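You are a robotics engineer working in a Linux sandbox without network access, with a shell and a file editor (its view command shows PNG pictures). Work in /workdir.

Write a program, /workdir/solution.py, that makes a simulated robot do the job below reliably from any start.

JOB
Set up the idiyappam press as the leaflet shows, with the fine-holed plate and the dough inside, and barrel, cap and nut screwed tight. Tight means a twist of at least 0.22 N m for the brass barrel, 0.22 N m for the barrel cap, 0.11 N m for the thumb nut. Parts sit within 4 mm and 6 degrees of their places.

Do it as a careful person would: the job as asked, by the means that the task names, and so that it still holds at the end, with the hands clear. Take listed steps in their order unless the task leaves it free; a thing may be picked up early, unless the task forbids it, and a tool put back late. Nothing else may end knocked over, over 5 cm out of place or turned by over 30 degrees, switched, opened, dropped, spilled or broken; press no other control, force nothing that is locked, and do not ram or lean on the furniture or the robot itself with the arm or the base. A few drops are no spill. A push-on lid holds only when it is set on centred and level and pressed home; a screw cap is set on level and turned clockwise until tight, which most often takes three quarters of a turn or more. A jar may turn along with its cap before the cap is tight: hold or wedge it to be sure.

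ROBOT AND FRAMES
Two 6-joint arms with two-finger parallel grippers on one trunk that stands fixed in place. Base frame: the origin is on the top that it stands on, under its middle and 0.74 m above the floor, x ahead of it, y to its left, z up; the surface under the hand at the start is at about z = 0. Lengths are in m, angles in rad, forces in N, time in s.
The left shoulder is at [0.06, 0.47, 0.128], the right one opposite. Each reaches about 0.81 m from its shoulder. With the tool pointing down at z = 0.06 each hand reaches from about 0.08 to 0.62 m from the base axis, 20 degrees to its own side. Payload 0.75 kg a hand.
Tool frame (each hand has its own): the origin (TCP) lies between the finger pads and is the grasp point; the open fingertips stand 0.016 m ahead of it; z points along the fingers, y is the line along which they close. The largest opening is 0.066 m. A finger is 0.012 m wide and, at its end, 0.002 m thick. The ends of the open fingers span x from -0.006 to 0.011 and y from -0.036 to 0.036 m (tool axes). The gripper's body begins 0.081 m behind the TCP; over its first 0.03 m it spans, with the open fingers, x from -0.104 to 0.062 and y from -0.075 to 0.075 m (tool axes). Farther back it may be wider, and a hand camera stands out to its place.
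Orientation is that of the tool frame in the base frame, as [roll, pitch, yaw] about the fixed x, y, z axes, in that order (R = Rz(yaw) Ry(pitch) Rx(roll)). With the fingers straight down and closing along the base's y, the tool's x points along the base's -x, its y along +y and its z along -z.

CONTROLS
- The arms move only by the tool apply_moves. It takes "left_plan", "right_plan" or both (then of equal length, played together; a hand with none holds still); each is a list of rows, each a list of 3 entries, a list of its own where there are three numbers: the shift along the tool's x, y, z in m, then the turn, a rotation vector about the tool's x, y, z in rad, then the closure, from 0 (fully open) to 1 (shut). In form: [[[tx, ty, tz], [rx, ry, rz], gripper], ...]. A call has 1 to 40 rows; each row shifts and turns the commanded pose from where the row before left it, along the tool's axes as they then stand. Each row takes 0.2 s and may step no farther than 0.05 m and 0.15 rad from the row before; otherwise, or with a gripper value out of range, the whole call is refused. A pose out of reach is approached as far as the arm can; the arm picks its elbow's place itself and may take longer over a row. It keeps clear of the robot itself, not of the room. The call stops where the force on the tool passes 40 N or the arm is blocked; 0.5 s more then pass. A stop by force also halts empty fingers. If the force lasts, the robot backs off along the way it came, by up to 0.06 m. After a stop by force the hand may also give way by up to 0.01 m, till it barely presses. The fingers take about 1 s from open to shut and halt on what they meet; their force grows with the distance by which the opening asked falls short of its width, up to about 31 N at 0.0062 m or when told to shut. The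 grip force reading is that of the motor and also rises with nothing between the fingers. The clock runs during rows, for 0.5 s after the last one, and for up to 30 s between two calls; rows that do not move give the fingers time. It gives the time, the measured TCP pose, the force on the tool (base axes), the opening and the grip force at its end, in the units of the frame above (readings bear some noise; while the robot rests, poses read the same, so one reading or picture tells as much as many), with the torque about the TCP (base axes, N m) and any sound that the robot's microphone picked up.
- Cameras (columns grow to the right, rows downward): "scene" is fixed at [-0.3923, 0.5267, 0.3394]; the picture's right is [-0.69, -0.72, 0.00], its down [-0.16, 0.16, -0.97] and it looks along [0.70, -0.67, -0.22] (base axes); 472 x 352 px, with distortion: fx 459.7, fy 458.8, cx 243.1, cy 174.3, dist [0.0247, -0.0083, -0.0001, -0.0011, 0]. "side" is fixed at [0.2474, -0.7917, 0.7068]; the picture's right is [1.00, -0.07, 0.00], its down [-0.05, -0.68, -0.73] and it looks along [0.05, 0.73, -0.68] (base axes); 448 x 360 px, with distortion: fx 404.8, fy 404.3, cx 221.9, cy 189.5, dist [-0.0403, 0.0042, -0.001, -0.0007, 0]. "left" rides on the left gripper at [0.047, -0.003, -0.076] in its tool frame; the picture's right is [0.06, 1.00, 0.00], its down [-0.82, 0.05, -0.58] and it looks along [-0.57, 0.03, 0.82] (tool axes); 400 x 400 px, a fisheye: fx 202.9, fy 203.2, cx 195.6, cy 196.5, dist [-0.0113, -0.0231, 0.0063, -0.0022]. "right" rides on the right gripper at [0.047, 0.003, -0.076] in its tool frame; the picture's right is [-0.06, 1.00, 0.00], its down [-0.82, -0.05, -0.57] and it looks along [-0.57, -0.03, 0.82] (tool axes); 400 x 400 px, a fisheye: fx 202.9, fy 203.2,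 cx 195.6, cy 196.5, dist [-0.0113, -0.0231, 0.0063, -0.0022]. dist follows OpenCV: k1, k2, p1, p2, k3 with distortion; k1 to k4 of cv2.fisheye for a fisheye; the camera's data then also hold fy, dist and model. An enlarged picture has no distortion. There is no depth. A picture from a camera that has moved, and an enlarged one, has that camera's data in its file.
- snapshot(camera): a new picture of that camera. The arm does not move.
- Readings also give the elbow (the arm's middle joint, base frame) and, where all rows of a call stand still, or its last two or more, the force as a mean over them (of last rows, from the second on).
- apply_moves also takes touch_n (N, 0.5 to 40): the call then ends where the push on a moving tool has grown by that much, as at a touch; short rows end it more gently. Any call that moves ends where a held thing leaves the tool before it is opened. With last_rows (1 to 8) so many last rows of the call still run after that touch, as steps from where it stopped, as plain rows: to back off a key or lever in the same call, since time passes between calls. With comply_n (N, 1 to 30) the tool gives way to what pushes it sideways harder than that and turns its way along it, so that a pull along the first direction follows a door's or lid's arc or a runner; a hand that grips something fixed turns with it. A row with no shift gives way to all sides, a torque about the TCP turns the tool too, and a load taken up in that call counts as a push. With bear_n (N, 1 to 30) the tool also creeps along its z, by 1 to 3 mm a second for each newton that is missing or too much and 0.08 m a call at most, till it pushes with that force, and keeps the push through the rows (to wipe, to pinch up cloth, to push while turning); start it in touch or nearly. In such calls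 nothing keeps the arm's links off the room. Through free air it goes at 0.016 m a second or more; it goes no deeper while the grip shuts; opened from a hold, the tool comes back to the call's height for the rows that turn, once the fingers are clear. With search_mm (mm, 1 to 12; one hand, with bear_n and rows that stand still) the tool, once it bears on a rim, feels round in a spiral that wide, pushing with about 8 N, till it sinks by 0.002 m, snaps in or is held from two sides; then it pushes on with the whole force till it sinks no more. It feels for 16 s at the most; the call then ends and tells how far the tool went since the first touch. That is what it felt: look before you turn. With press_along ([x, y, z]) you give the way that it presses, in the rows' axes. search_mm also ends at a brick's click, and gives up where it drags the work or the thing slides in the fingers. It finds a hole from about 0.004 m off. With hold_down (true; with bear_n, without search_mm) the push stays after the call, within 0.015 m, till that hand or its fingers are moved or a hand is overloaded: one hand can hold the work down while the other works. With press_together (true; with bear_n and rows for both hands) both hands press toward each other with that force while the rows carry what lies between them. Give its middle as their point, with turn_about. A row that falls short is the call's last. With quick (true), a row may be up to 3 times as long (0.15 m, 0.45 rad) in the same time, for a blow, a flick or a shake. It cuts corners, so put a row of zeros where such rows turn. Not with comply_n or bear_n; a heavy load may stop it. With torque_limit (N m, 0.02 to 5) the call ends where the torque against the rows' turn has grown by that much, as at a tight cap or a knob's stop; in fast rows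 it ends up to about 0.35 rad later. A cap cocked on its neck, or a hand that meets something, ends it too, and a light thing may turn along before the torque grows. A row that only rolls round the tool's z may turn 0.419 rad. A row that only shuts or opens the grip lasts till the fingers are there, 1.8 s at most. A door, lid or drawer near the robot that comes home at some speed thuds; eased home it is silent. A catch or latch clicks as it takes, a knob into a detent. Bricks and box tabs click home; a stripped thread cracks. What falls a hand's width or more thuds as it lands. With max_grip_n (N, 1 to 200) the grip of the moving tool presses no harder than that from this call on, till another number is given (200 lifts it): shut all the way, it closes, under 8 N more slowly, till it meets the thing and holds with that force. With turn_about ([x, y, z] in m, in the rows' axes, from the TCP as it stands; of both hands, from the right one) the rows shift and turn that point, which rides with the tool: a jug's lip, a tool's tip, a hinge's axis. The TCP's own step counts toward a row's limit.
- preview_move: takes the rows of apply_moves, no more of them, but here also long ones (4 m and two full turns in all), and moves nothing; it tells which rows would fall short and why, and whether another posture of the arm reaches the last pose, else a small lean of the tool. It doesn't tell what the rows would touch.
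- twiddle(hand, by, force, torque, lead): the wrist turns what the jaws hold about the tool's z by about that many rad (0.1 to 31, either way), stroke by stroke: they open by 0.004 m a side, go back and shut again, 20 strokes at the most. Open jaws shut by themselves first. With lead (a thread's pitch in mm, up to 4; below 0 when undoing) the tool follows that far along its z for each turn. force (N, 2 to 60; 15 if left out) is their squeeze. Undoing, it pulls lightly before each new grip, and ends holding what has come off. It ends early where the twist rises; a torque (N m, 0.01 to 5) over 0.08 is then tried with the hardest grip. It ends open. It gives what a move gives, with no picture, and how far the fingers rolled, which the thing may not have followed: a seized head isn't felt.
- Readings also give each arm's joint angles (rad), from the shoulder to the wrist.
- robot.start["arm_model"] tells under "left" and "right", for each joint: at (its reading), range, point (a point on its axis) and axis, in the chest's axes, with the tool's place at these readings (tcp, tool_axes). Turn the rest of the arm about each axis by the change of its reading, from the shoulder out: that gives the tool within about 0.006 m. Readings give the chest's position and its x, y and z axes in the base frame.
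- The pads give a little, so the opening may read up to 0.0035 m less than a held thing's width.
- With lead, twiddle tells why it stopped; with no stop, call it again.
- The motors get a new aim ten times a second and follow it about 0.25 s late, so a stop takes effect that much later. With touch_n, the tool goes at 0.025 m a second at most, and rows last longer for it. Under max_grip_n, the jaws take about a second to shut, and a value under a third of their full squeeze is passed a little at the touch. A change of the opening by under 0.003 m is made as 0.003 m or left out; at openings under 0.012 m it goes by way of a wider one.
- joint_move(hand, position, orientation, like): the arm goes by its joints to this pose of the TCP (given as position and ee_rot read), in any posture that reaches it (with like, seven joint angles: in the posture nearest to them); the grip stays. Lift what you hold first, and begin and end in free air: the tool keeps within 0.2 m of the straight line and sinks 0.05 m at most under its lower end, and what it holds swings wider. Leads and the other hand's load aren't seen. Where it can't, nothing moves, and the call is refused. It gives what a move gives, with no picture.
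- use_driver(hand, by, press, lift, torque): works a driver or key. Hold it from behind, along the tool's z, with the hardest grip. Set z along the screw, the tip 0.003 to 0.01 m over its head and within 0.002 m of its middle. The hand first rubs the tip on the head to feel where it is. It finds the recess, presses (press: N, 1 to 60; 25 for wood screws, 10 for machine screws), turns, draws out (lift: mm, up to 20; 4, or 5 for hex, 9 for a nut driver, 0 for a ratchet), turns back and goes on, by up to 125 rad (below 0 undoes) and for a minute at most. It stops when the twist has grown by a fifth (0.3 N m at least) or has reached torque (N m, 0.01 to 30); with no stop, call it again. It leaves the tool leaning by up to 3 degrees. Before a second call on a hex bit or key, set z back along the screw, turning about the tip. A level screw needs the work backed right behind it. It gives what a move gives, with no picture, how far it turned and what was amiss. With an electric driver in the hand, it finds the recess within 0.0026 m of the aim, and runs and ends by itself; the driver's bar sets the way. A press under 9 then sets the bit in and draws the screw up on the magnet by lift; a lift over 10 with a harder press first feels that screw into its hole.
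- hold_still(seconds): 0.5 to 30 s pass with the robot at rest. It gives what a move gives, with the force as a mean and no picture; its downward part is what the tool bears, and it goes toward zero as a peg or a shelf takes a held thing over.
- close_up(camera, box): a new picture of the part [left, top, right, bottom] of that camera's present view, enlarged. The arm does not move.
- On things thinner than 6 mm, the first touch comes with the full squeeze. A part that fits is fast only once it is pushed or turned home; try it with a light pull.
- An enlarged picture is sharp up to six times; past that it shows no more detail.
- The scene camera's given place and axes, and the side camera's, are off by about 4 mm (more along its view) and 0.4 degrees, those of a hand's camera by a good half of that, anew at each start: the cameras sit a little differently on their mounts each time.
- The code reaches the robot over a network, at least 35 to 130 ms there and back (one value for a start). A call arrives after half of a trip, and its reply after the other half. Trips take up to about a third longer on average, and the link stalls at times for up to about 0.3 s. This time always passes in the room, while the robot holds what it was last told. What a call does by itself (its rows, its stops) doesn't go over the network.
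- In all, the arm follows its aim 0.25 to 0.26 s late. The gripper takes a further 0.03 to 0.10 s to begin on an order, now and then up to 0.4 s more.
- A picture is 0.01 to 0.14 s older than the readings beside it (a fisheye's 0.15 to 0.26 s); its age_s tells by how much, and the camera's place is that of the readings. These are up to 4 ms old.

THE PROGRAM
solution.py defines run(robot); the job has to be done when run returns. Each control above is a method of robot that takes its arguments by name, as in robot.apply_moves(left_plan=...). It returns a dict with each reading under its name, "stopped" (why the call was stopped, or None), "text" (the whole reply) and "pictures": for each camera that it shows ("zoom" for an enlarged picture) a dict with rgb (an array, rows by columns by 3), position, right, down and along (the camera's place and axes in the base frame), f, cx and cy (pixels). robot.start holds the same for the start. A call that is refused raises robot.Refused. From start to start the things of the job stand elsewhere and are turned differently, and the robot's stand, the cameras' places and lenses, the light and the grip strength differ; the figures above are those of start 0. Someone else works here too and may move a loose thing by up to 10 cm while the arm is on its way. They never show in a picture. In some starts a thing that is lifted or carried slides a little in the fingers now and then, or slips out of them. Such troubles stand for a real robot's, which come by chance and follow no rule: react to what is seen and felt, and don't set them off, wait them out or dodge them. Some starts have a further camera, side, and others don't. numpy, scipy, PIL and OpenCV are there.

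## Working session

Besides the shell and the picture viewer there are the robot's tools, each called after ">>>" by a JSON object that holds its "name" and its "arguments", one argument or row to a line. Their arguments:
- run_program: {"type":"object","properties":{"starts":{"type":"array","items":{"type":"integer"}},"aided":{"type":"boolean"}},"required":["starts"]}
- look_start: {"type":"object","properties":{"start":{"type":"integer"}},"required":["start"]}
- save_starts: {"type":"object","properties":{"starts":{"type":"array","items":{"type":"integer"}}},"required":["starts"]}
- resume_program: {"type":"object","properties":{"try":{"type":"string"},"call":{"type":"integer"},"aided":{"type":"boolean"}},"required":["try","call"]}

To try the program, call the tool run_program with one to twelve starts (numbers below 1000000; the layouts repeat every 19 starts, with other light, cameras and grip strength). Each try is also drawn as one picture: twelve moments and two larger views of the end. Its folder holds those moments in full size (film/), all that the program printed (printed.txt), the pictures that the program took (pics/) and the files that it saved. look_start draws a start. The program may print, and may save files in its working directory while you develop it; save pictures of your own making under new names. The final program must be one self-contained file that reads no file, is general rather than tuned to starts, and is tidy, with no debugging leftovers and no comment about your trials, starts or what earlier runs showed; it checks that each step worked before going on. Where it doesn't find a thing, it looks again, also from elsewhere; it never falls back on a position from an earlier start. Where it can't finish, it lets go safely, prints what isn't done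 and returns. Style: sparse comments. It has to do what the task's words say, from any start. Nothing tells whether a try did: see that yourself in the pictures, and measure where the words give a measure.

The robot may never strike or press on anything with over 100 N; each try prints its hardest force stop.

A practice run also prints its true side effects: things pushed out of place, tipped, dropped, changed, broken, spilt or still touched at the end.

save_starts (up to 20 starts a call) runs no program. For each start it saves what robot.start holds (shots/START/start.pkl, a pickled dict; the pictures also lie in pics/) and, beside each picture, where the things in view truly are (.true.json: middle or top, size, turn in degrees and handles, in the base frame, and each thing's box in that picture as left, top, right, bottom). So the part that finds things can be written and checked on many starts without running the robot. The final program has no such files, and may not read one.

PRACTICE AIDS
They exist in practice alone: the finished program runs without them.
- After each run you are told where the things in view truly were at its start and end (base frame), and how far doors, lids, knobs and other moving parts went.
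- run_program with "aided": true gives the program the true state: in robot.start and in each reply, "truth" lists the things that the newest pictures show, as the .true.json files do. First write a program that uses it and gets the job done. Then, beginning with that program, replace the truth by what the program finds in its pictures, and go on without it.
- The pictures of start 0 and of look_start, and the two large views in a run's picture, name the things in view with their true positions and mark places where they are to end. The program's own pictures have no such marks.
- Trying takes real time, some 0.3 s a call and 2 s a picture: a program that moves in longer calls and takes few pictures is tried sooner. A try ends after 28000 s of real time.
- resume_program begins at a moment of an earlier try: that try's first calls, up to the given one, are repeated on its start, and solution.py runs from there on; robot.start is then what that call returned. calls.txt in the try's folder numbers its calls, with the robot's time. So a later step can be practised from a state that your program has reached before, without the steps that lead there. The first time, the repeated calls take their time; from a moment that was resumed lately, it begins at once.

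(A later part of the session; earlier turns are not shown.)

```bash
cd /workdir && wc -l src/*.py dev/*.py && cat src/a_math.py src/b_shapes.py src/c_things.py
```

```text
   121 src/a_math.py
   148 src/b_shapes.py
   117 src/c_things.py
   157 src/d_view.py
   165 src/e_arm.py
   117 src/f_room.py
   178 src/g_find.py
   192 src/h_cell.py
   102 src/i_plan.py
   412 src/j_job.py
     4 dev/build.py
    52 dev/kin.py
    77 dev/kin0.py
     9 dev/layouts.py
    29 dev/lg.py
    15 dev/mont.py
    10 dev/o_a.py
    13 dev/o_b.py
    19 dev/o_c.py
     9 dev/o_d.py
   118 dev/o_dev.py
     9 dev/o_e.py
    18 dev/o_log.py
    31 dev/o_survey.py
    11 dev/o_t.py
    19 dev/o_x.py
    74 dev/off.py
     7 dev/t1.py
    21 dev/t10.py
    17 dev/t11.py
    14 dev/t12.py
     9 dev/t13.py
    23 dev/t14.py
    34 dev/t15.py
     9 dev/t16.py
    20 dev/t17.py
    12 dev/t18.py
    20 dev/t19.py
    13 dev/t2.py
     7 dev/t20.py
     4 dev/t21.py
    45 dev/t22.py
     9 dev/t23.py
     9 dev/t24.py
    21 dev/t25.py
    11 dev/t3.py
    14 dev/t30.py
     6 dev/t31.py
     4 dev/t32.py
    17 dev/t33.py
    19 dev/t4.py
    16 dev/t40.py
     5 dev/t41.py
    11 dev/t42.py
    16 dev/t43.py
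    20 dev/t5.py
    34 dev/t6.py
    49 dev/t7.py
    27 dev/t8.py
     9 dev/t9.py
    89 dev/vis0.py
  2867 total
"""Sets up the idiyappam press: plate, barrel, dough, plunger, cap, handle and nut, in the leaflet's order.

Things are found and measured by fitting their shapes to the hand cameras' pictures. Poses are 4 x 4 matrices in
the base frame, in metres; shapes are written in millimetres.
"""
import contextlib
import functools
import itertools

import cv2
import numpy as np
from scipy.optimize import least_squares
from scipy.spatial import KDTree
from scipy.spatial.transform import Rotation

MM = 0.001
DEG = np.pi / 180
UP = np.array([0.0, 0.0, 1.0])
norm, inverse = np.linalg.norm, np.linalg.inv


class Trouble(Exception):
    """A step did not work out."""


# ---------------------------------------------------------------- geometry

def rot_x(a):
    c, s = np.cos(a), np.sin(a)
    return np.array([[1, 0, 0], [0, c, -s], [0, s, c]])


def rot_y(a):
    c, s = np.cos(a), np.sin(a)
    return np.array([[c, 0, s], [0, 1, 0], [-s, 0, c]])


def rot_z(a):
    c, s = np.cos(a), np.sin(a)
    return np.array([[c, -s, 0], [s, c, 0], [0, 0, 1]])


def rot_exp(w):
    return cv2.Rodrigues(np.array(w, float))[0]


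def rot_log(R):
    return Rotation.from_matrix(R).as_rotvec()


def pose(p=(0, 0, 0), R=None):
    T = np.eye(4)
    T[:3, 3] = p
    if R is not None:
        T[:3, :3] = R
    return T


def spin(a):
    return pose(R=rot_z(a))


def apply(T, P):
    return np.asarray(P) @ T[:3, :3].T + T[:3, 3]


def nudge(T, x):
    """Shifts T by x[:3] and turns it about its own origin by x[3:], both in the outer frame's axes."""
    return pose(T[:3, 3] + x[:3], rot_exp(x[3:]) @ T[:3, :3])


def gap(A, B):
    """The nudge that takes B to A."""
    return np.r_[A[:3, 3] - B[:3, 3], rot_log(A[:3, :3] @ B[:3, :3].T)]


def shifted(T, d):
    return pose(T[:3, 3] + d, T[:3, :3])


def backed(T, distance):
    return shifted(T, -distance * T[:3, 2])


def unit(v):
    return v / (norm(v, axis=-1, keepdims=True) + 1e-12)


def wrap(a, period=2 * np.pi):
    return (a + period / 2) % period - period / 2


def swing(a, b):
    """The least rotation that takes direction a to direction b."""
    w = np.cross(a, b)
    if norm(w) < 1e-9:
        return np.eye(3) if a @ b > 0 else rot_exp(np.pi * unit(np.cross(a, [0.3, 0.5, 0.8])))
    return rot_exp(unit(w) * np.arctan2(norm(w), a @ b))


def heading(v):
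    return np.arctan2(v[1], v[0])


def lean(T):
    return np.arccos(np.clip(T[2, 2], -1, 1))


def apart(A, B):
    return norm(A[:2, 3] - B[:2, 3])


def around(n):
    return np.arange(n) * 2 * np.pi / n


def line(A, B, step):
    """Poses on the straight way from A to B, without A."""
    d = gap(B, A)
    n = int(max(norm(d[:3]) / step, norm(d[3:]) / 0.12)) + 1
    return [nudge(A, d * k / n) for k in range(1, n + 1)]


# ---------------------------------------------------------------- shapes

def segment(a, b, normal, step):
    n = max(2, int(norm(b - a) / step))
    t = (np.arange(n)[:, None] + 0.5) / n
    return a + t * (b - a), np.tile(unit(b - a), (n, 1)), np.tile(normal, (n, 1)), np.ones(n)


def circle(radius, step):
    a = around(max(8, int(2 * np.pi * radius / step)))
    return np.c_[np.cos(a), np.sin(a), 0 * a]


class Lathe:
    """A body of revolution: a closed, anticlockwise outline of (r, z); a third entry weights a faint edge."""

    def __init__(self, outline):
        self.P = np.array([p[:2] for p in outline], float) * MM
        self.weight = np.array([p[2] if len(p) > 2 else 1.0 for p in outline]) * (self.P[:, 0] > 0)
        self.D = np.roll(self.P, -1, 0) - self.P
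        self.N = unit(self.D[:, ::-1] * [1, -1])

    def surface(self, step):
        rings = [p + t * d for p, d in zip(self.P, self.D) for t in np.arange(0, 1, step / norm(d))]
        return np.concatenate([r * circle(r, step) + z * UP for r, z in rings if r > 0])

    def edges(self, eye, step):
        out = []
        corner = unit(self.N + np.roll(self.N, 1, 0))
        for (r, z), (nr, nz), w in zip(self.P, corner, self.weight):
            if w > 0:
                e = circle(r, step)
                out.append((r * e + z * UP, np.cross(UP, e), nr * e + nz * UP, np.full(len(e), w)))
        for (r, z), (dr, dz), (nr, nz) in zip(self.P, self.D, self.N):
            k = (r * nr - nz * (eye[2] - z)) / (nr * np.hypot(eye[0], eye[1]) + 1e-12)
            if nr > 0.2 and abs(k) < 1 and abs(dz) > 2 * MM:
                for a in heading(eye) + np.arccos(k) * np.array([-1, 1]):
                    e = np.array([np.cos(a), np.sin(a), 0])
                    out.append(segment(r * e + z * UP, (r + dr) * e + (z + dz) * UP, nr * e + nz * UP, step))
        return out

    def hit(self, O, V):
        """How far along each ray O + t V it first meets the surface."""
        first = np.full(len(O), np.inf)
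        a0, b0, c0 = (V[:, :2] ** 2).sum(1), (O[:, :2] * V[:, :2]).sum(1), (O[:, :2] ** 2).sum(1)
        for (r, z), (dr, dz) in zip(self.P, self.D):
            if abs(dz) < 1e-7:
                t = (z - O[:, 2]) / (V[:, 2] + 1e-15)
                rr = c0 + t * (2 * b0 + t * a0)
                ok = (t > 0) & (rr >= min(r, r + dr) ** 2) & (rr <= max(r, r + dr) ** 2)
                first = np.where(ok, np.minimum(first, t), first)
            elif r > 0 or dr > 0:
                u, v = r + dr / dz * (O[:, 2] - z), dr / dz * V[:, 2]
                a, b, c = a0 - v * v + 1e-15, b0 - u * v, c0 - u * u
                disc = b * b - a * c
                for t in (-b + np.sqrt(np.maximum(disc, 0)) * np.array([[-1], [1]])) / a:
                    s = (O[:, 2] + t * V[:, 2] - z) / dz
                    first = np.where((disc > 0) & (t > 0) & (s >= 0) & (s <= 1), np.minimum(first, t), first)
        return first


class Block:
    """A box between two corners, with an optional square hole along z."""

    def __init__(self, low, high, hole=0.0):
        self.low, self.high, self.hole = np.array(low) * MM, np.array(high) * MM, hole * MM

    def surface(self, step):
        ticks = [np.linspace(a, b, int((b - a) / step) + 2) for a, b in zip(self.low, self.high)]
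        return np.stack(np.meshgrid(*ticks), -1).reshape(-1, 3)

    def edges(self, eye, step):
        out = []
        boxes = [(self.low, self.high, 1, step)]
        if self.hole:
            h = self.hole / 2
            boxes.append((np.array([-h, -h, self.low[2]]), np.array([h, h, self.high[2]]), -1, step / 2))
        for low, high, side, ds in boxes:
            for axis in range(3):
                for signs in itertools.product((-1, 1), repeat=2):
                    n = np.insert(np.array(signs, float), axis, 0)
                    a, b = np.where(n > 0, high, low), np.where(n < 0, low, high)
                    out.append(segment(a, b, unit(n * [side, side, 1]), ds))
        return out

    def hit(self, O, V):
        V = np.where(np.abs(V) < 1e-9, 1e-9, V)
        a, b = (self.low - O) / V, (self.high - O) / V
        enter, leave = np.maximum(np.minimum(a, b).max(1), 0), np.maximum(a, b).min(1)
        ok = leave > enter
        if self.hole:
            ends = [np.abs((O + t[:, None] * V)[:, :2]).max(1) < self.hole / 2 for t in (enter, leave)]
            ok &= ~(ends[0] & ends[1])
        return np.where(ok, enter, np.inf)


class Wire:
    """Bare edges from corner to corner."""

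    def __init__(self, corners):
        self.corners = np.array(corners) * MM

    def surface(self, step):
        return self.corners

    def edges(self, eye, step):
        return [segment(a, b, UP, step) for a, b in zip(self.corners, self.corners[1:])]

    def hit(self, O, V):
        return np.full(len(O), np.inf)


def rod(a, b, radius):
    a, b = np.array(a, float), np.array(b, float)
    length = norm(b - a)
    return Lathe([(0, 0), (radius, 0, 0), (radius, length, 0), (0, length)]), pose(a * MM, swing(UP, unit(b - a)))


class Shape:
    """Solids, each alone or paired with its pose in the shape's frame."""

    def __init__(self, *solids, grain=9):
        self.solids = [s if isinstance(s, tuple) else (s, np.eye(4)) for s in solids]
        self.pieces = [apply(T, solid.surface(grain * MM)) for solid, T in self.solids]
        self.points = np.concatenate(self.pieces)
        self.middle = (self.points.min(0) + self.points.max(0)) / 2
        self.radius = norm(self.points - self.middle, axis=1).max() + 2 * MM
        self.tree = KDTree(self.points)

    def edges(self, eye, step):
        """Points, tangents, outward normals and weights of the creases and outlines."""
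        parts = []
        for solid, T in self.solids:
            R = T[:3, :3].T
            parts += [(apply(T, p), t @ R, n @ R, w) for p, t, n, w in solid.edges(apply(inverse(T), eye), step)]
        return [np.concatenate(column) for column in zip(*parts)]

    def hit(self, T, O, V):
        """The first hit along each ray, with the shape standing at T."""
        O, V = np.broadcast_to(apply(inverse(T), O), V.shape), V @ T[:3, :3]
        first = np.full(len(V), np.inf)
        near = norm(np.cross(self.middle - O, unit(V)), axis=1) < self.radius
        if near.any():
            first[near] = np.min([solid.hit(apply(inverse(S), O[near]), V[near] @ inverse(S)[:3, :3].T)
                                  for solid, S in self.solids], axis=0)
        return first


# ---------------------------------------------------------------- things

RING = Lathe([(62, 1), (80, 1), (80, 9, 0.5), (78, 11, 0.5), (62, 11)])
HEAD = Lathe([(19, 51), (36, 51), (36, 60), (27.5, 60, 0.2), (27.5, 71, 0.6), (26.5, 72, 0.6), (24.6, 72), (24.6, 68),
              (19, 68)])
LEGS = [rod(rot_z(a) @ upper, rot_z(a) @ lower, 4.9) for a in around(3) + np.pi / 2
        for upper, lower in (((37, 0, 53), (61, 0, 43.5)), ((68, 0, 32), (71, 0, 12)))]
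PLATE = Lathe([(0, 0), (22, 0), (23, 1), (23, 7), (22, 8), (0, 8)])
BARREL = Lathe([(29, 0), (31.5, 0), (31.5, 19), (29.5, 21), (24.5, 21, 0.5), (24.5, 79), (23.5, 80, 0.6),
                (22, 80, 0.6), (21, 79), (21, 16.6), (29, 16.6)])
DOUGH = Lathe([(0, 0), (16.1, 0), (19.35, 3), (19.35, 42), (16.1, 45), (0, 45)])
DISC = Lathe([(0, 0), (19.4, 0), (20.35, 0.9), (20.35, 8.65), (6, 11.8), (0, 11.8)])
STEM = [Lathe([(0, 11.8), (6, 11.8, 0), (6, 78), (0, 78)]), Block((-3.48, -3.48, 78), (3.48, 3.48, 91.9)),
        Lathe([(0, 91.9), (2.97, 91.9, 0), (2.97, 103.5, 0.5), (2, 105), (0, 105)])]
CAP = Lathe([(26, 0), (28.5, 0), (28.5, 15.5), (27, 17), (12, 17, 0.5), (12, 23), (11, 24), (6.6, 24), (6.6, 14),
             (26, 14)])
HANDLE = Block((-69.7, -11.9, 0.2), (69.7, 11.9, 15.8), hole=8.3)
NUT = Lathe([(0, 0), (14.05, 0), (14.05, 12), (11, 16.1, 0.3), (0, 19)])
BOARD = Block((-117.5, -30, 0), (117.5, 30, 12))
SAUCER = Lathe([(0, 0), (30, 0, 0), (48, 9.5, 0.5), (47.5, 11), (30, 4.5, 0.3), (0, 4.5)])
SHEET = Block((-210, 0, 0), (210, 2, 326)), pose((0, -0.0965, 0), rot_x(-35.7 * DEG))
OPENING, FINGER_REACH = 0.066, 0.016
FINGER_END = np.array([(-2 * MM, 0, FINGER_REACH), (9 * MM, 0, FINGER_REACH)])
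SAUCER_FLOOR, PEG_TOP, PEGS = 4.5 * MM, 22 * MM, (0, -0.08, 0.08)


class Thing:
    """A thing on the table; patch is the part of it that has its colour, period its symmetry about its axis."""

    def __init__(self, name, colour, patch, others=(), period=0.0, grain=9):
        self.name, self.colour, self.period = name, colour, period
        self.patch, self.shape = Shape(*patch, grain=grain), Shape(*patch, *others, grain=grain)
        self.rests = [np.eye(4)]
        self.T = None

    def add_rests(self, *tilts):
        for tilt in tilts:
            T = pose(R=rot_y(tilt * DEG))
            middle = apply(T, self.shape.middle)
            self.rests.append(shifted(T, -np.r_[middle[:2], apply(T, self.shape.points)[:, 2].min()]))

    def centre(self, T=None):
        return apply(self.T if T is None else T, self.shape.middle)


class Part(Thing):
    """A thing that is handled; it ends `seat` above the table.

    It is gripped across `width` at `height` on its axis, with the fingertips down to `tips`, and put on with
    the hand leaning by `slant` degrees at the most; the hand is clear of it `away` farther back.
    A thread is given as the height at which it starts, its pitch and the twist that makes it tight.
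    """

    def __init__(self, name, colour, patch, others=(), *, seat, width, height, tips, slant=0, away=60, squeeze=200,
                 give=5, rim=0, thread=(0, 0, 0), period=0.0, tilts=()):
        super().__init__(name, colour, patch, others, period)
        self.seat, self.width, self.height, self.tips = seat * MM, width * MM, height * MM, tips * MM
        self.slant, self.away, self.squeeze, self.give, self.rim = slant * DEG, away * MM, squeeze, give * MM, rim * MM
        self.rise, self.pitch, self.torque = thread[0] * MM, thread[1] * MM, thread[2]
        self.opening = min(OPENING, self.width + 22 * MM)
        self.length = self.shape.points[:, 2].max()
        self.host = None
        self.add_rests(*tilts)

    def grip(self, turn, tilt):
        """The tool's pose in the part's frame."""
        height, depth = self.height, FINGER_REACH - (self.height - self.tips)
        if abs(tilt) > 40 * DEG:
            height, depth = min(height, 0.56 * self.length), min(depth + 2 * MM, 11 * MM)
        beside = 3 * MM if tilt or (self.slant and not self.torque) else 0
        return spin(turn) @ pose(height * UP, rot_y(np.pi + tilt)) @ pose((-beside, 0, -depth))

    def drop(self, G):
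        """How far above its seat the part is let go: on its thread, or so that the fingers stay off a rim."""
        tips = apply(G, FINGER_END)[:, 2].min()
        return max(self.rim + 1.5 * MM - tips - self.seat, self.rise - MM)

    def fills(self, width):
        return -self.give < width - self.width < 2.5 * MM


class Kit:
    """Everything on the table. The parts are listed in the order in which they go on, each lined up on its host."""

    def __init__(self):
        self.stand = Part("stand", "brass", [HEAD, *LEGS], [RING], seat=0, width=55, height=67.5, tips=62.5,
                          slant=30, period=2 * np.pi / 3)
        self.plate = Part("fine-holed plate", "brass", [PLATE], seat=68, width=46, height=6, tips=3.5, slant=15,
                          rim=72)
        self.barrel = Part("barrel", "brass", [BARREL], seat=60, width=49, height=65, tips=55, slant=75,
                           thread=(8, 3.2, 0.22), tilts=(96.9, 180))
        self.dough = Part("dough", "bright", [DOUGH], seat=76, width=38.7, height=36, tips=30, slant=30, squeeze=3,
                          give=12, rim=140, tilts=(90,))
        self.plunger = Part("plunger", "brass", [DISC], STEM, seat=121, width=12, height=66, tips=58, slant=30,
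                            period=np.pi / 2, tilts=(100.5,))
        self.cap = Part("cap", "brass", [CAP], seat=128, width=57, height=11.5, tips=7, away=96,
                        thread=(8, 3.2, 0.22), tilts=(90, 180))
        self.handle = Part("handle", "wood", [HANDLE], seat=199, width=24, height=9, tips=4, away=35, period=np.pi)
        self.nut = Part("nut", "brass", [NUT], seat=215, width=28.4, height=8, tips=4, away=22,
                        thread=(5.5, 1, 0.11), tilts=(90, 180))
        self.parts = [self.plate, self.barrel, self.dough, self.plunger, self.cap, self.handle, self.nut]
        for part, host in zip(self.parts, [self.stand] * 2 + [self.barrel] * 3 + [self.plunger, self.handle]):
            part.host = host
        self.leaflet = Thing("leaflet", "pale", [SHEET], grain=16)
        self.rest = Thing("plate rest", "warm", [BOARD], period=np.pi)
        self.saucer = Thing("saucer", "bright", [SAUCER])
        self.dish = Thing("dough on its saucer", "bright", [SAUCER, (DOUGH, pose(SAUCER_FLOOR * UP))])
        self.spares = [Thing("spare plate", "brass", [PLATE]) for _ in range(2)]
        self.things = [self.stand, *self.parts, self.leaflet, self.rest, self.saucer, *self.spares]

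    def press(self, parts):
        """The stand with these parts on it, as one thing."""
        brass = [(solid, pose(part.seat * UP) @ T) for part in (self.stand, *parts) if part.colour == "brass"
                 for solid, T in part.patch.solids]
        return Thing("press", "brass", brass, [RING], self.stand.period)
```

```bash
cd /workdir && cat src/e_arm.py src/f_room.py
```

```text
# ---------------------------------------------------------------- arms

UPPER_ARM, FOREARM, HAND, ELBOW_BEND = 0.3059, 0.300, 0.1997, 0.196
JOINT_LOW = np.array([-1.3, -1.75, 0.45, -2.98, 0.15, -2.98])
JOINT_HIGH = np.array([1.322, 1.17, 3.0, 2.98, 2.16, 2.98])
SLACK = np.array([0.025, 0.05, 0.2, 0.12, 0.12, 0.12])
DOWN = rot_y(np.pi)


def camera_pose(picture):
    axes = np.array([picture["right"], picture["down"], picture["along"]]).T
    return pose(picture["position"], Rotation.from_matrix(axes).as_matrix())


class Arm:
    """One arm. Joint angles are as read; tool poses are true ones, by way of the calibration."""

    def __init__(self, robot, side):
        self.robot, self.side, self.sign = robot, side, 1 if side == "right" else -1
        self.shoulder = np.array([0.06, -0.47 * self.sign, 0.128])
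        self.offsets = np.zeros(6)
        self.aim = None
        self.lead, self.trim = np.zeros(6), np.zeros(6)
        self.closure, self.load, self.in_hand, self.taken_from = 0.0, None, None, None
        self.read(robot.start)
        self.lens = robot.start["pictures"][side]
        self.mount, self.seen_mount = inverse(self.tool) @ camera_pose(self.lens), None

    def chain(self, q):
        """Elbow, wrist and tool pose at the joint angles q."""
        base = rot_z(self.sign * q[0])
        fore = base @ rot_y(q[1] + q[2])
        elbow = self.shoulder + UPPER_ARM * (base @ rot_y(q[1] + ELBOW_BEND))[:, 2]
        wrist = elbow + FOREARM * fore[:, 2]
        R = fore @ rot_z(self.sign * q[3]) @ rot_y(q[4]) @ rot_z(self.sign * q[5])
        return elbow, wrist, pose(wrist + HAND * R[:, 2], R)

    def angles(self, T):
        w = T[:3, 3] - HAND * T[:3, 2] - self.shoulder
        c = np.clip((w @ w - UPPER_ARM ** 2 - FOREARM ** 2) / (2 * UPPER_ARM * FOREARM), -1, 1)
        bend = np.arccos(c)
        rise = np.arctan2(np.hypot(w[0], w[1]), w[2]) - np.arctan2(FOREARM * np.sin(bend), UPPER_ARM + FOREARM * c)
        M = (rot_z(heading(w)) @ rot_y(rise + bend)).T @ T[:3, :3]
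        return np.array([self.sign * heading(w), rise - ELBOW_BEND, bend + ELBOW_BEND,
                         self.sign * heading(M[:, 2]), lean(M), self.sign * np.arctan2(M[2, 1], -M[2, 0])])

    def tool_at(self, q):
        return self.chain(q + self.offsets)[2]

    def reach(self, T, slack=1.0):
        """The joint angles for the tool pose T, or None."""
        q = self.angles(T) - self.offsets
        return q if ((q > JOINT_LOW + slack * SLACK) & (q < JOINT_HIGH - slack * SLACK)).all() else None

    def read(self, reply):
        self.reply = reply
        R = Rotation.from_euler("xyz", reply[self.side + "_ee_rot"]).as_matrix()
        self.q = self.angles(pose(reply[self.side + "_position"], R))
        self.tool = self.tool_at(self.q)
        self.width = reply[self.side + "_gripper_width"]
        if self.load:
            self.load.T = self.tool @ self.in_hand

    def holding(self, T):
        """The tool pose that has the load at T."""
        return T @ inverse(self.in_hand)

    def pull(self, q):
        """How far the command has to lie beyond q to make up for sag and friction."""
        fore = FOREARM * np.sin(q[1] + q[2])
        span = fore + UPPER_ARM * np.sin(q[1] + ELBOW_BEND)
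        sag = np.array([0, -38 * span, -27 * fore, 0, 0, 0])
        friction = np.array([2.5, 3 + 22 * abs(span), 5.2, 2.5, 2.8, 2])
        return (sag + friction * self.lead) * 1e-3 + self.trim

    def take_aim(self):
        """Puts the commanded pose, unknown after a stop, where the arm stands."""
        self.lead = np.zeros(6)
        q = self.q + self.pull(self.q)
        aim = self.chain(q)[2]
        self.read(self.robot.joint_move(
            hand=self.side, position=aim[:3, 3].tolist(), like=np.insert(q, 2, 0).tolist(),
            orientation=Rotation.from_matrix(aim[:3, :3]).as_euler("xyz").tolist()))
        self.aim = aim

    def play(self, steps, **options):
        """Plays steps in the tool's frame; tells whether the call was stopped."""
        rows = [[S[:3, 3].tolist(), rot_log(S[:3, :3]).tolist(), self.closure] for S in steps]
        aim, self.aim = self.aim, None
        for i in range(0, len(rows), 40):
            self.read(self.robot.apply_moves(**{self.side + "_plan": rows[i:i + 40]}, **options))
            if self.reply["stopped"] or "out of reach" in self.reply["text"]:
                return True
        if aim is not None:
            self.aim = functools.reduce(np.matmul, steps, aim)
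        return False

    def follow(self, path, rest=0, free=True):
        """Goes through the postures; in free air, what it misses the last one by is learnt."""
        if self.aim is None:
            self.take_aim()
        aims, last = [self.aim], self.q
        for q in path:
            self.lead = np.clip(self.lead + (q - last) / 0.002, -1, 1)
            last = q
            aims += line(aims[-1], self.chain(q + self.pull(q))[2], 0.048)
        stopped = self.play([inverse(A) @ B for A, B in zip(aims, aims[1:])] + [np.eye(4)] * rest)
        if stopped or np.abs(last - self.q)[:3].max() > 0.08:
            self.aim = None
            raise Trouble(f"the {self.side} arm was stopped on its way")
        if self.load and not self.load.fills(self.width):
            raise Trouble(f"the {self.load.name} has slipped out of the fingers")
        if free:
            self.trim += 0.3 * np.clip(last - self.q, -0.02, 0.02)

    def relax(self):
        """Eases the command, so that the arm neither pushes nor creeps."""
        self.lead = np.zeros(6)
        self.follow([self.q], free=False)

    def roll(self, angle, step, pitch=0.0, push=0.0, **options):
        """Turns the tool clockwise about its own axis, along a thread; tells whether it was stopped."""
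        n = int(abs(angle) / step) + 1
        turns = [pose(pitch * angle / (2 * np.pi * n) * UP, rot_z(angle / n))] * n
        return self.play([pose(push * UP)] + turns, **options)

    def trace(self, poses, **options):
        path = [self.reach(T, 0) for T in poses]
        if any(q is None for q in path) or np.abs(np.diff([self.q] + path, axis=0)).max() > 0.6:
            raise Trouble(f"the {self.side} arm cannot go straight to its place")
        self.follow(path, **options)

    def slide(self, T, step=0.015, **options):
        self.trace(line(self.tool, T, step), **options)

    def settle(self, T, within, tries=6):
        """Moves to T and corrects till the tool is that near to it, sideways."""
        for _ in range(tries):
            self.slide(T)
            miss = gap(T, self.tool)
            if norm(miss[:3] * [1, 1, 0.5]) < within:
                break

    def open_to(self, width, rest=0):
        self.closure = float(np.clip(1 - width / OPENING, 0, 1))
        self.play([np.eye(4)] * (1 + rest))

    def shut(self, force):
        self.closure = 1.0
        self.play([np.eye(4)] * 3, max_grip_n=force)

    def snapshot(self):
        return View(self.robot.snapshot(camera=self.side)["pictures"][self.side], self)

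    def close_up(self, points, border):
        """An enlarged picture of the points and a border round them."""
        whole = View(self.lens, self)
        uv = whole.project(points)
        border = border * whole.focal[0] / norm(points.mean(0) - whole.eye)
        low = np.clip(uv.min(0) - border, 0, whole.size - 30)
        high = np.clip(uv.max(0) + border, low + 30, whole.size)
        reply = self.robot.close_up(camera=self.side, box=[int(v) for v in (*low, *high)])
        return View(reply["pictures"]["zoom"], self)


# ---------------------------------------------------------------- keeping clear

FINGER_BOXES = np.array([[(-7, 0, 6), (12, 4, 15)], [(-15, 0, -12), (15, 10, 6)], [(-19, 1, -23), (18, 15, -12)],
                         [(-25, 1, -35), (21, 19, -23)], [(-38, 4, -81), (29, 34, -35)]]) * MM
BODY_BOXES = np.array([[(-110, -80, -115), (66, 80, -77)], [(-125, -80, -165), (66, 80, -115)],
                       [(30, -25, -95), (72, 25, -60)]]) * MM
BODY_CORNERS = np.array([c for box in BODY_BOXES for c in itertools.product(*box.T)])
BODY_POINTS = Shape(*(Block(*box / MM) for box in BODY_BOXES), grain=30).points
POST = Shape(rod((0, 0, 0), (0, 0, 50), 52), rod((0, 0, 50), (0, 0, 110), 38), rod((0, 0, 100), (-190, 0, 600), 22),
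             grain=18).points
PEDESTAL = Shape(rod((0, 0, 0), (0, 0, 15), 105), rod((0, 0, 15), (0, 0, 90), 68), grain=22).points
LINK_RADIUS = 0.045


def box_distance(P, boxes):
    if not len(P):
        return 1.0
    outside = np.maximum(np.maximum(boxes[:, 0] - P[:, None], P[:, None] - boxes[:, 1]), 0)
    return np.sqrt((outside ** 2).sum(2).min())


def link_distance(P, a, b):
    t = np.clip((P - a) @ (b - a) / ((b - a) @ (b - a)), 0, 1)
    return norm(P - a - t[:, None] * (b - a), axis=1).min() - LINK_RADIUS


def arm_points(arm):
    elbow, wrist, T = arm.chain(arm.q)
    joints = [arm.shoulder, elbow, wrist, backed(T, 0.16)[:3, 3]]
    links = [rod(a / MM, b / MM, LINK_RADIUS / MM) for a, b in zip(joints, joints[1:])]
    fingers = [(c + [0, arm.width / 2, 0]) * [1, side, 1] for c in FINGER for side in (-1, 1)]
    return np.r_[Shape(*links, grain=35).points, apply(arm.tool, np.concatenate([BODY_POINTS, *fingers]))]


class Room:
    """What one arm has to keep clear of."""

    def __init__(self, arm, others, things, wall):
        self.arm, self.wall = arm, wall
        robot = [POST, *map(arm_points, others)] + [PEDESTAL + arm.shoulder * [1, side, 0] for side in (-1, 1)]
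        self.points = np.concatenate(robot + [apply(thing.T, thing.shape.points) for thing in things])

    def hand_gap(self, T, width):
        P = (self.points - T[:3, 3]) @ T[:3, :3]
        P = P[(np.abs(P - [-0.025, 0, -0.07]) < [0.14, 0.125, 0.135]).all(1)]
        beside = np.c_[P[:, 0], np.abs(P[:, 1]) - width / 2, P[:, 2]]
        body = apply(T, BODY_CORNERS)
        lowest = apply(T, np.concatenate(FINGER) * [1, 0, 1])[:, 2].min() - abs(T[2, 1]) * (width / 2 + 3 * MM)
        return min(box_distance(P, BODY_BOXES), box_distance(beside, FINGER_BOXES), lowest + 2 * MM,
                   body[:, 2].min(), self.wall - body[:, 0].max(), 0.04)

    def load_gap(self, shape, T):
        P = (self.points - T[:3, 3]) @ T[:3, :3]
        P = P[norm(P - shape.middle, axis=1) < shape.radius + 0.04]
        return min(shape.tree.query(P)[0].min(initial=1) - 2 * MM, 0.04)

    def gap(self, q, width, in_hand=None):
        """The least distance from the arm at q, and what it carries, to anything else."""
        elbow, wrist, _ = self.arm.chain(q)
        T = self.arm.tool_at(q)
        least = min(self.hand_gap(T, width), link_distance(self.points, elbow, wrist),
                    link_distance(self.points, wrist, backed(T, 0.16)[:3, 3]))
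        if in_hand is not None:
            shape, S = self.arm.load.shape, T @ in_hand
            least = min(least, self.load_gap(shape, S), apply(S, shape.points)[:, 2].min())
        return least

    def raised(self, q, height):
        """A posture like q with the tool at least that high, drawn in toward the shoulder where it has to be."""
        T = self.arm.tool_at(q)
        inward = unit((self.arm.shoulder - T[:3, 3]) * [1, 1, 0])
        for pull_in in (0, 0.03, 0.07, 0.12):
            higher = self.arm.reach(shifted(T, max(height - T[2, 3], 0) * UP + pull_in * inward), 0.3)
            if higher is not None and np.abs(higher - q).max() < 1.2:
                return higher
        return q

    def spaced(self, corners, step):
        path = []
        for a, b in zip(corners, corners[1:]):
            middle = self.arm.chain((a + b) / 2)[2]
            d = np.abs(gap(self.arm.chain(a)[2], middle)) + np.abs(gap(self.arm.chain(b)[2], middle))
            n = int(max(norm(d[:3]) / step, norm(d[3:]) / 0.11, np.abs(b - a).max() / 0.14)) + 1
            if np.abs(b - a).max() > 1e-6:
                path += [a + (b - a) * k / n for k in range(1, n + 1)]
        return path or [corners[-1]]

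    def route(self, goal):
        """The clearest of some ways to the posture goal."""
        arm = self.arm
        start, measure = arm.q, lambda q: self.gap(q, arm.width, arm.in_hand)
        ends = min(measure(start), measure(goal))
        ways = [[start, self.raised(start, height), self.raised(goal, height), goal]
                for height in (0.15, 0.19, 0.23, 0.27, 0.31)]
        for a, b in [way[1:3] for way in ways[::2]]:
            drawn_in = [np.r_[q[0], -0.35, 1.75, 0, 1.74, q[5]] for q in (a, b)]
            ways += [[start, a, drawn_in[0], b, goal], [start, a, drawn_in[1], b, goal],
                     [start, a, *drawn_in, b, goal]]
        ways.insert(0 if apart(arm.tool, arm.tool_at(goal)) < 0.06 else 5, [start, goal])
        best, best_gap = None, min(0.006, 0.5 * ends)
        for way in ways:
            path = self.spaced(way, 0.03 if arm.load else 0.04)
            least = 1.0
            for q in self.spaced(way, 0.015):
                near_end = min(np.abs(q - start).max(), np.abs(q - goal).max())
                least = min(least, measure(q) + max(0.02 - ends, 0) * max(1 - near_end / 0.12, 0))
                if least <= best_gap:
                    break
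            else:
                best, best_gap = path, least
                if least > 0.018:
                    break
        if best is None:
            raise Trouble(f"there is no clear way for the {arm.side} arm")
        return best
```

```bash
cd /workdir && cat src/i_plan.py src/h_cell.py
```

```text
# ---------------------------------------------------------------- choosing grips

APPROACH, LIFT = 0.06, 0.04
TILTS = np.arange(-11, 13) * 15 * DEG


def strain(q):
    """A cost that grows as joints come near their limits."""
    margin = np.minimum(q - JOINT_LOW, JOINT_HIGH - q) / SLACK
    return float(np.exp(-margin / 1.5).sum())


def grips(part, T):
    """Grips on the part at T, with their tilts, that have the fingers closing level and pointing down."""
    up = T[2, :3]
    if part.period == np.pi:
        turns = [0, np.pi]
    else:
        turns = around(24) if abs(up[2]) > 0.95 else heading(up) + around(2)
    for turn, tilt in itertools.product(turns, TILTS):
        if np.sin(tilt) * (up[0] * np.cos(turn) + up[1] * np.sin(turn)) + np.cos(tilt) * up[2] > 0.48:
            yield tilt, part.grip(turn, tilt)


def holds(part, T, rooms, slack=0.5, away=APPROACH, above=LIFT, slant=np.pi):
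    """For each arm and tilt, the cost and the pose of the best grip on the part at T."""
    best = {}
    for room in rooms:
        arm, options = room.arm, []
        for tilt, G in grips(part, T):
            tool = T @ G
            q = arm.reach(tool, slack) if abs(tilt) < slant + 0.01 else None
            if q is not None:
                near = [arm.reach(S, slack) for S in (backed(tool, away), shifted(tool, above * UP))]
                if all(p is not None and np.abs(p - q).max() < 1 for p in near):
                    slope = np.arccos(-tool[2, 2].clip(-1, 1))
                    options.append((strain(q) + 0.3 * strain(near[1]) + slope + slope ** 2, tilt, G, q, near[0]))
        for cost, tilt, G, q, before in sorted(options, key=lambda option: option[0]):
            if cost < best.get((arm, tilt), (np.inf,))[0]:
                clear = min(room.gap(q, part.opening), room.gap(before, part.opening))
                cost += 1.5 * np.exp(-clear / 0.006)
                if clear > 2.5 * MM and cost < best.get((arm, tilt), (np.inf,))[0]:
                    best[arm, tilt] = cost, G
    return best


def free_places(part, rest, room, turns):
    """Poses on the table, well apart, at which the part has room in that way of resting."""
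    low = KDTree(room.points[room.points[:, 2] < 0.1, :2])
    grid = np.mgrid[0.1:0.47:0.01, -0.34:0.35:0.01].reshape(2, -1).T
    for T in [spin(turn) @ rest for turn in turns]:
        footprint = np.unique((apply(T, part.shape.points)[:, :2] / 0.012).round(), axis=0) * 0.012
        space = low.query(grid[:, None] + footprint, distance_upper_bound=0.04)[0].min(1).clip(0, 0.04)
        spots = []
        for i in np.argsort(0.15 * np.abs(grid[:, 1]) - space):
            if space[i] > 0.015 and len(spots) < 20 / len(turns) + 4 and all(norm(grid[i] - s) > 0.05 for s in spots):
                spots.append(grid[i])
                yield shifted(T, np.r_[grid[i], 0])


def next_hop(part, goals, rooms, away):
    """The arm and grip for taking the part now, and where to put it down (None: it can go straight on).

    goals holds a cost for each arm and tilt with which the part can be put on.
    """
    here = holds(part, part.T, rooms, away=away, above=min(away, LIFT))
    onward = {key: (cost, None) for key, cost in goals.items()}
    stops = []
    for rests in ([], part.rests[:1], part.rests[1:2]):
        for rest in rests:
            turns = around(6) if rest[2, 2] < 0.99 else around(12)[:6] if part.period == np.pi else [0]
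            stops += [(T, holds(part, T, rooms, 1.2)) for T in free_places(part, rest, rooms[0], turns)]
        for _, (T, there) in itertools.product(range(3), stops):
            rest_cost = min((there[key][0] + onward[key][0] for key in there if key in onward), default=np.inf)
            for key, (cost, G) in there.items():
                total = cost + rest_cost + 2 + norm(T[:2, 3] - part.T[:2, 3])
                if total < onward.get(key, (np.inf,))[0]:
                    onward[key] = total, (T, G)
        ways = [(here[key][0] + onward[key][0], i, key) for i, key in enumerate(here) if key in onward]
        if ways:
            key = min(ways)[2]
            return key[0], here[key][1], onward[key][1]
    raise Trouble(f"neither hand can take the {part.name}")


def stem_hold(room, cap):
    """The best grip from the side on the plunger's stem, in the cap's frame, below a hand that turns the nut."""
    arm, options = room.arm, []
    swept = [apply(cap @ pose(0.1 * UP, DOWN) @ spin(a), BODY_POINTS) for a in around(12)]
    room.points = np.concatenate([room.points, *swept])
    for turn, slope, roll in itertools.product(around(36), (0, 0.08), around(2)):
        G = backed(pose(0.042 * UP, rot_z(turn) @ rot_y(np.pi / 2 + slope) @ rot_z(roll)), 3 * MM)
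        qs = [arm.reach(backed(cap @ G, away), 0.5) for away in (0, APPROACH)]
        if all(q is not None for q in qs) and np.ptp(qs, axis=0).max() < 1:
            clear = min(room.gap(q, 0.034) for q in qs)
            if clear > 3 * MM:
                options.append((max(map(strain, qs)) + 3 * np.exp(-clear / 0.01) + slope, G))
    if not options:
        raise Trouble("no hand can hold the plunger's stem")
    return min(options, key=lambda option: option[0])[1]


# ---------------------------------------------------------------- the work place

SURVEY = [(0.38, 0.38, 0), (0.32, 0.12, 0), (0.19, 0.1, np.pi), (0.2, 0.3, np.pi)]
SECOND_SURVEY = [(0.17, 0.2, 0), (0.3, 0.56, 0), (0.42, 0.2, 0), (0.3, 0.2, np.pi), (0.1, 0.22, -2.4),
                 (0.26, 0.55, np.pi)]
SURE = 0.48


class Cell:
    """The two arms and what is known of the things round them."""

    def __init__(self, robot):
        self.robot, self.kit = robot, Kit()
        self.arms = [Arm(robot, "left"), Arm(robot, "right")]
        self.fitted, self.calibrated = [], False

    def other(self, arm):
        return self.arms[arm is self.arms[0]]

    def known(self, *without):
        return [thing for thing in self.kit.things if thing.T is not None and thing not in without]

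    def hiders(self, *without):
        return [(thing.shape, thing.T) for thing in self.known(*without)]

    def room(self, arm, *without, alone=False):
        wall = 0.6 if self.kit.leaflet.T is None else self.kit.leaflet.T[0, 3] + 0.085
        return Room(arm, [] if alone else [self.other(arm)], self.known(arm.load, *without), wall)

    def travel(self, arm, T):
        q = arm.reach(T, 0)
        if q is None:
            raise Trouble(f"the {arm.side} arm does not reach its place")
        arm.follow(self.room(arm).route(q), rest=2)

    def park(self, arm):
        T = pose((0.3, -0.5 * arm.sign, 0.25), DOWN)
        if norm(gap(T, arm.tool)[:3]) > 0.02:
            self.travel(arm, T)

    def survey(self, spots):
        views = []
        for arm in self.arms:
            self.park(self.other(arm))
            for x, y, yaw in spots:
                with contextlib.suppress(Trouble):
                    self.travel(arm, pose((x, -y * arm.sign, 0.25), rot_z(-yaw * arm.sign) @ DOWN))
                    if arm.seen_mount is None:
                        calibrate_mount(arm)
                    views.append(arm.snapshot())
            if arm.seen_mount is None:
                raise Trouble(f"the {arm.side} camera does not show the fingertips")
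        return views

    def viewpoints(self, arm, middle, distances):
        """Postures from which the camera looks at a point."""
        for tilt, turn, roll, distance in itertools.product((0, 0.35, 0.7), np.arange(-2, 3) * 0.6, around(8),
                                                            distances):
            R = rot_z(heading(middle - arm.shoulder) + turn) @ rot_y(np.pi - tilt) @ rot_z(roll)
            T = pose(middle, R) @ pose((-0.045, 0, -distance))
            q = arm.reach(T)
            if q is not None and T[0, 3] > 0.12:
                yield q

    def face(self, middle):
        """Takes a hand's camera near a point; gives the arm."""
        for arm in sorted(self.arms, key=lambda arm: norm(middle - arm.shoulder)):
            self.park(self.other(arm))
            room = self.room(arm)
            for q in sorted(self.viewpoints(arm, middle, (0.07, 0.1)), key=lambda q: norm(q - arm.q) + strain(q)):
                if room.gap(q, OPENING) > 0.03:
                    arm.follow(room.route(q), rest=2)
                    return arm
        raise Trouble("no hand can go near for a close look")

    def sight_stand(self, arm, border):
        stand = self.kit.stand
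        view = arm.close_up(apply(stand.T, stand.shape.points), border)
        fit = Fit([view], stand.shape, stand.T, ROUGHLY, blurs=WIDE)
        if fit.quality < 0.6:
            for _, T in candidates([view], stand, lambda spot: True, spread=ROUGHLY)[:1]:
                fit = Fit([view], stand.shape, matched(stand, T, stand.T), ROUGHLY, blurs=WIDE)
        return (view, fit) if fit.quality > 0.5 else None

    def calibrate(self):
        """Learns the arms' joint offsets by looking at the stand from many postures; tells whether they agree."""
        stand, sights, misses = self.kit.stand, [], []
        for arm in self.arms[::-1]:
            self.park(self.other(arm))
            room = self.room(arm)
            pool = [q for q in self.viewpoints(arm, stand.centre(), (0.17, 0.22))
                    if arm.tool_at(q)[2, 3] > 0.16 and room.gap(q, OPENING) > 0.035]
            for i, q in enumerate(most_unlike(pool, 8)):
                with contextlib.suppress(Trouble):
                    arm.follow(room.route(q), rest=2)
                    sight = self.sight_stand(arm, 0.04 if i < 3 else 0.015)
                    if sight:
                        sights.append(sight)
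                        stand.T, misses = calibrate_joints(self.arms, sights, stand.T)
        counts = [sum(view.arm is arm and miss < 2 * MM for (view, _), miss in zip(sights, misses))
                  for arm in self.arms]
        return min(counts) >= 6

    def is_vacant(self, spot, *without):
        """Whether a patch of colour at the spot is neither on the leaflet nor on a thing already found."""
        if spot[0] < -0.09 or abs(spot[1]) > 0.66:
            return False
        if self.kit.leaflet.T is not None:
            x, y, _ = apply(inverse(self.kit.leaflet.T), spot)
            if y > 0.1 or (abs(x) < 0.23 and y > -0.1):
                return False
        return all(other.shape.tree.query(apply(inverse(other.T), spot))[0] > 0.012
                   and norm(spot[:2] - other.centre()[:2]) > 0.02
                   for other in self.known(self.kit.leaflet, self.kit.saucer, *without))

    def find(self, views, thing):
        found = candidates(views, thing, lambda spot: self.is_vacant(spot, thing), self.hiders(thing))
        thing.T = found[0][1] if found and found[0][0] > SURE else None
        return thing.T is not None

    def move_press(self, T):
        stand = self.kit.stand
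        for part in self.fitted:
            part.T = T @ inverse(stand.T) @ part.T
        stand.T = T

    def find_press(self, views):
        stand, press = self.kit.stand, self.kit.press(self.fitted)
        found = [each for view in views
                 for each in candidates([view], press, lambda spot: self.is_vacant(spot, stand, *self.fitted))]
        score, T = max(found, key=lambda each: each[0], default=(0, None))
        if score > SURE:
            self.move_press(T if stand.T is None else matched(stand, T, stand.T))
        return score > SURE

    def find_plates(self, views):
        """Finds the plates on their pegs or on the table, and tells the fine one by its many holes."""
        kit = self.kit
        plates = [plate for plate in (kit.plate, *kit.spares) if plate not in self.fitted]
        pegs = [] if kit.rest.T is None else [kit.rest.T @ pose((x, 0, PEG_TOP)) for x in PEGS]
        seen = [Fit(views, kit.plate.shape, T, ON_TABLE, blurs=(3, 2, 1)).T for T in pegs]
        for plate, T in zip(plates, [T for T in seen if match(views, kit.plate, T) > 0.45]):
            plate.T = T
        for plate in plates:
            if plate.T is None:
                self.find(views, plate)
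        if kit.plate in plates:
            for plate in [plate for plate in plates if plate.T is not None]:
                view = self.face(plate.centre()).close_up(apply(plate.T, plate.shape.points), 0.012)
                plate.T = best_fit([view], plate.shape, plate.T, NEAR_BY).T
                if hole_count(view, plate.T) > 20:
                    plate.T, kit.plate.T = kit.plate.T, plate.T
                    return
            kit.plate.T = None

    def find_loose(self, views):
        kit = self.kit
        for thing in (kit.rest, kit.barrel, kit.cap, kit.plunger, kit.nut, kit.handle):
            if thing.T is None:
                self.find(views, thing)
        if kit.dough.T is None and self.find(views, kit.dish):
            kit.saucer.T, kit.dough.T = kit.dish.T, shifted(kit.dish.T, SAUCER_FLOOR * UP)
        for thing in (kit.saucer, kit.dough):
            if thing.T is None:
                self.find(views, thing)
        self.find_plates(views)

    def take_stock(self):
        """Looks the table over and finds everything anew, from further places too while a part is missing."""
        kit, views = self.kit, []
        for spots in (SURVEY, SECOND_SURVEY):
            views += self.survey(spots)
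            for thing in self.known(kit.stand, kit.leaflet, *self.fitted):
                thing.T = None
            if kit.leaflet.T is None:
                kit.leaflet.T = find_leaflet(views, kit.leaflet)
            found = self.find_press(views)
            if found and not self.calibrated:
                self.calibrated = self.calibrate()
                if not self.calibrated:
                    raise Trouble("the sights of the stand do not agree")
                for view in views:
                    view.place()
                kit.leaflet.T = find_leaflet(views, kit.leaflet)
            if found:
                self.find_loose(views)
                if all(part.T is not None for part in kit.parts):
                    break
        if not found:
            raise Trouble("the stand is not to be seen")
```

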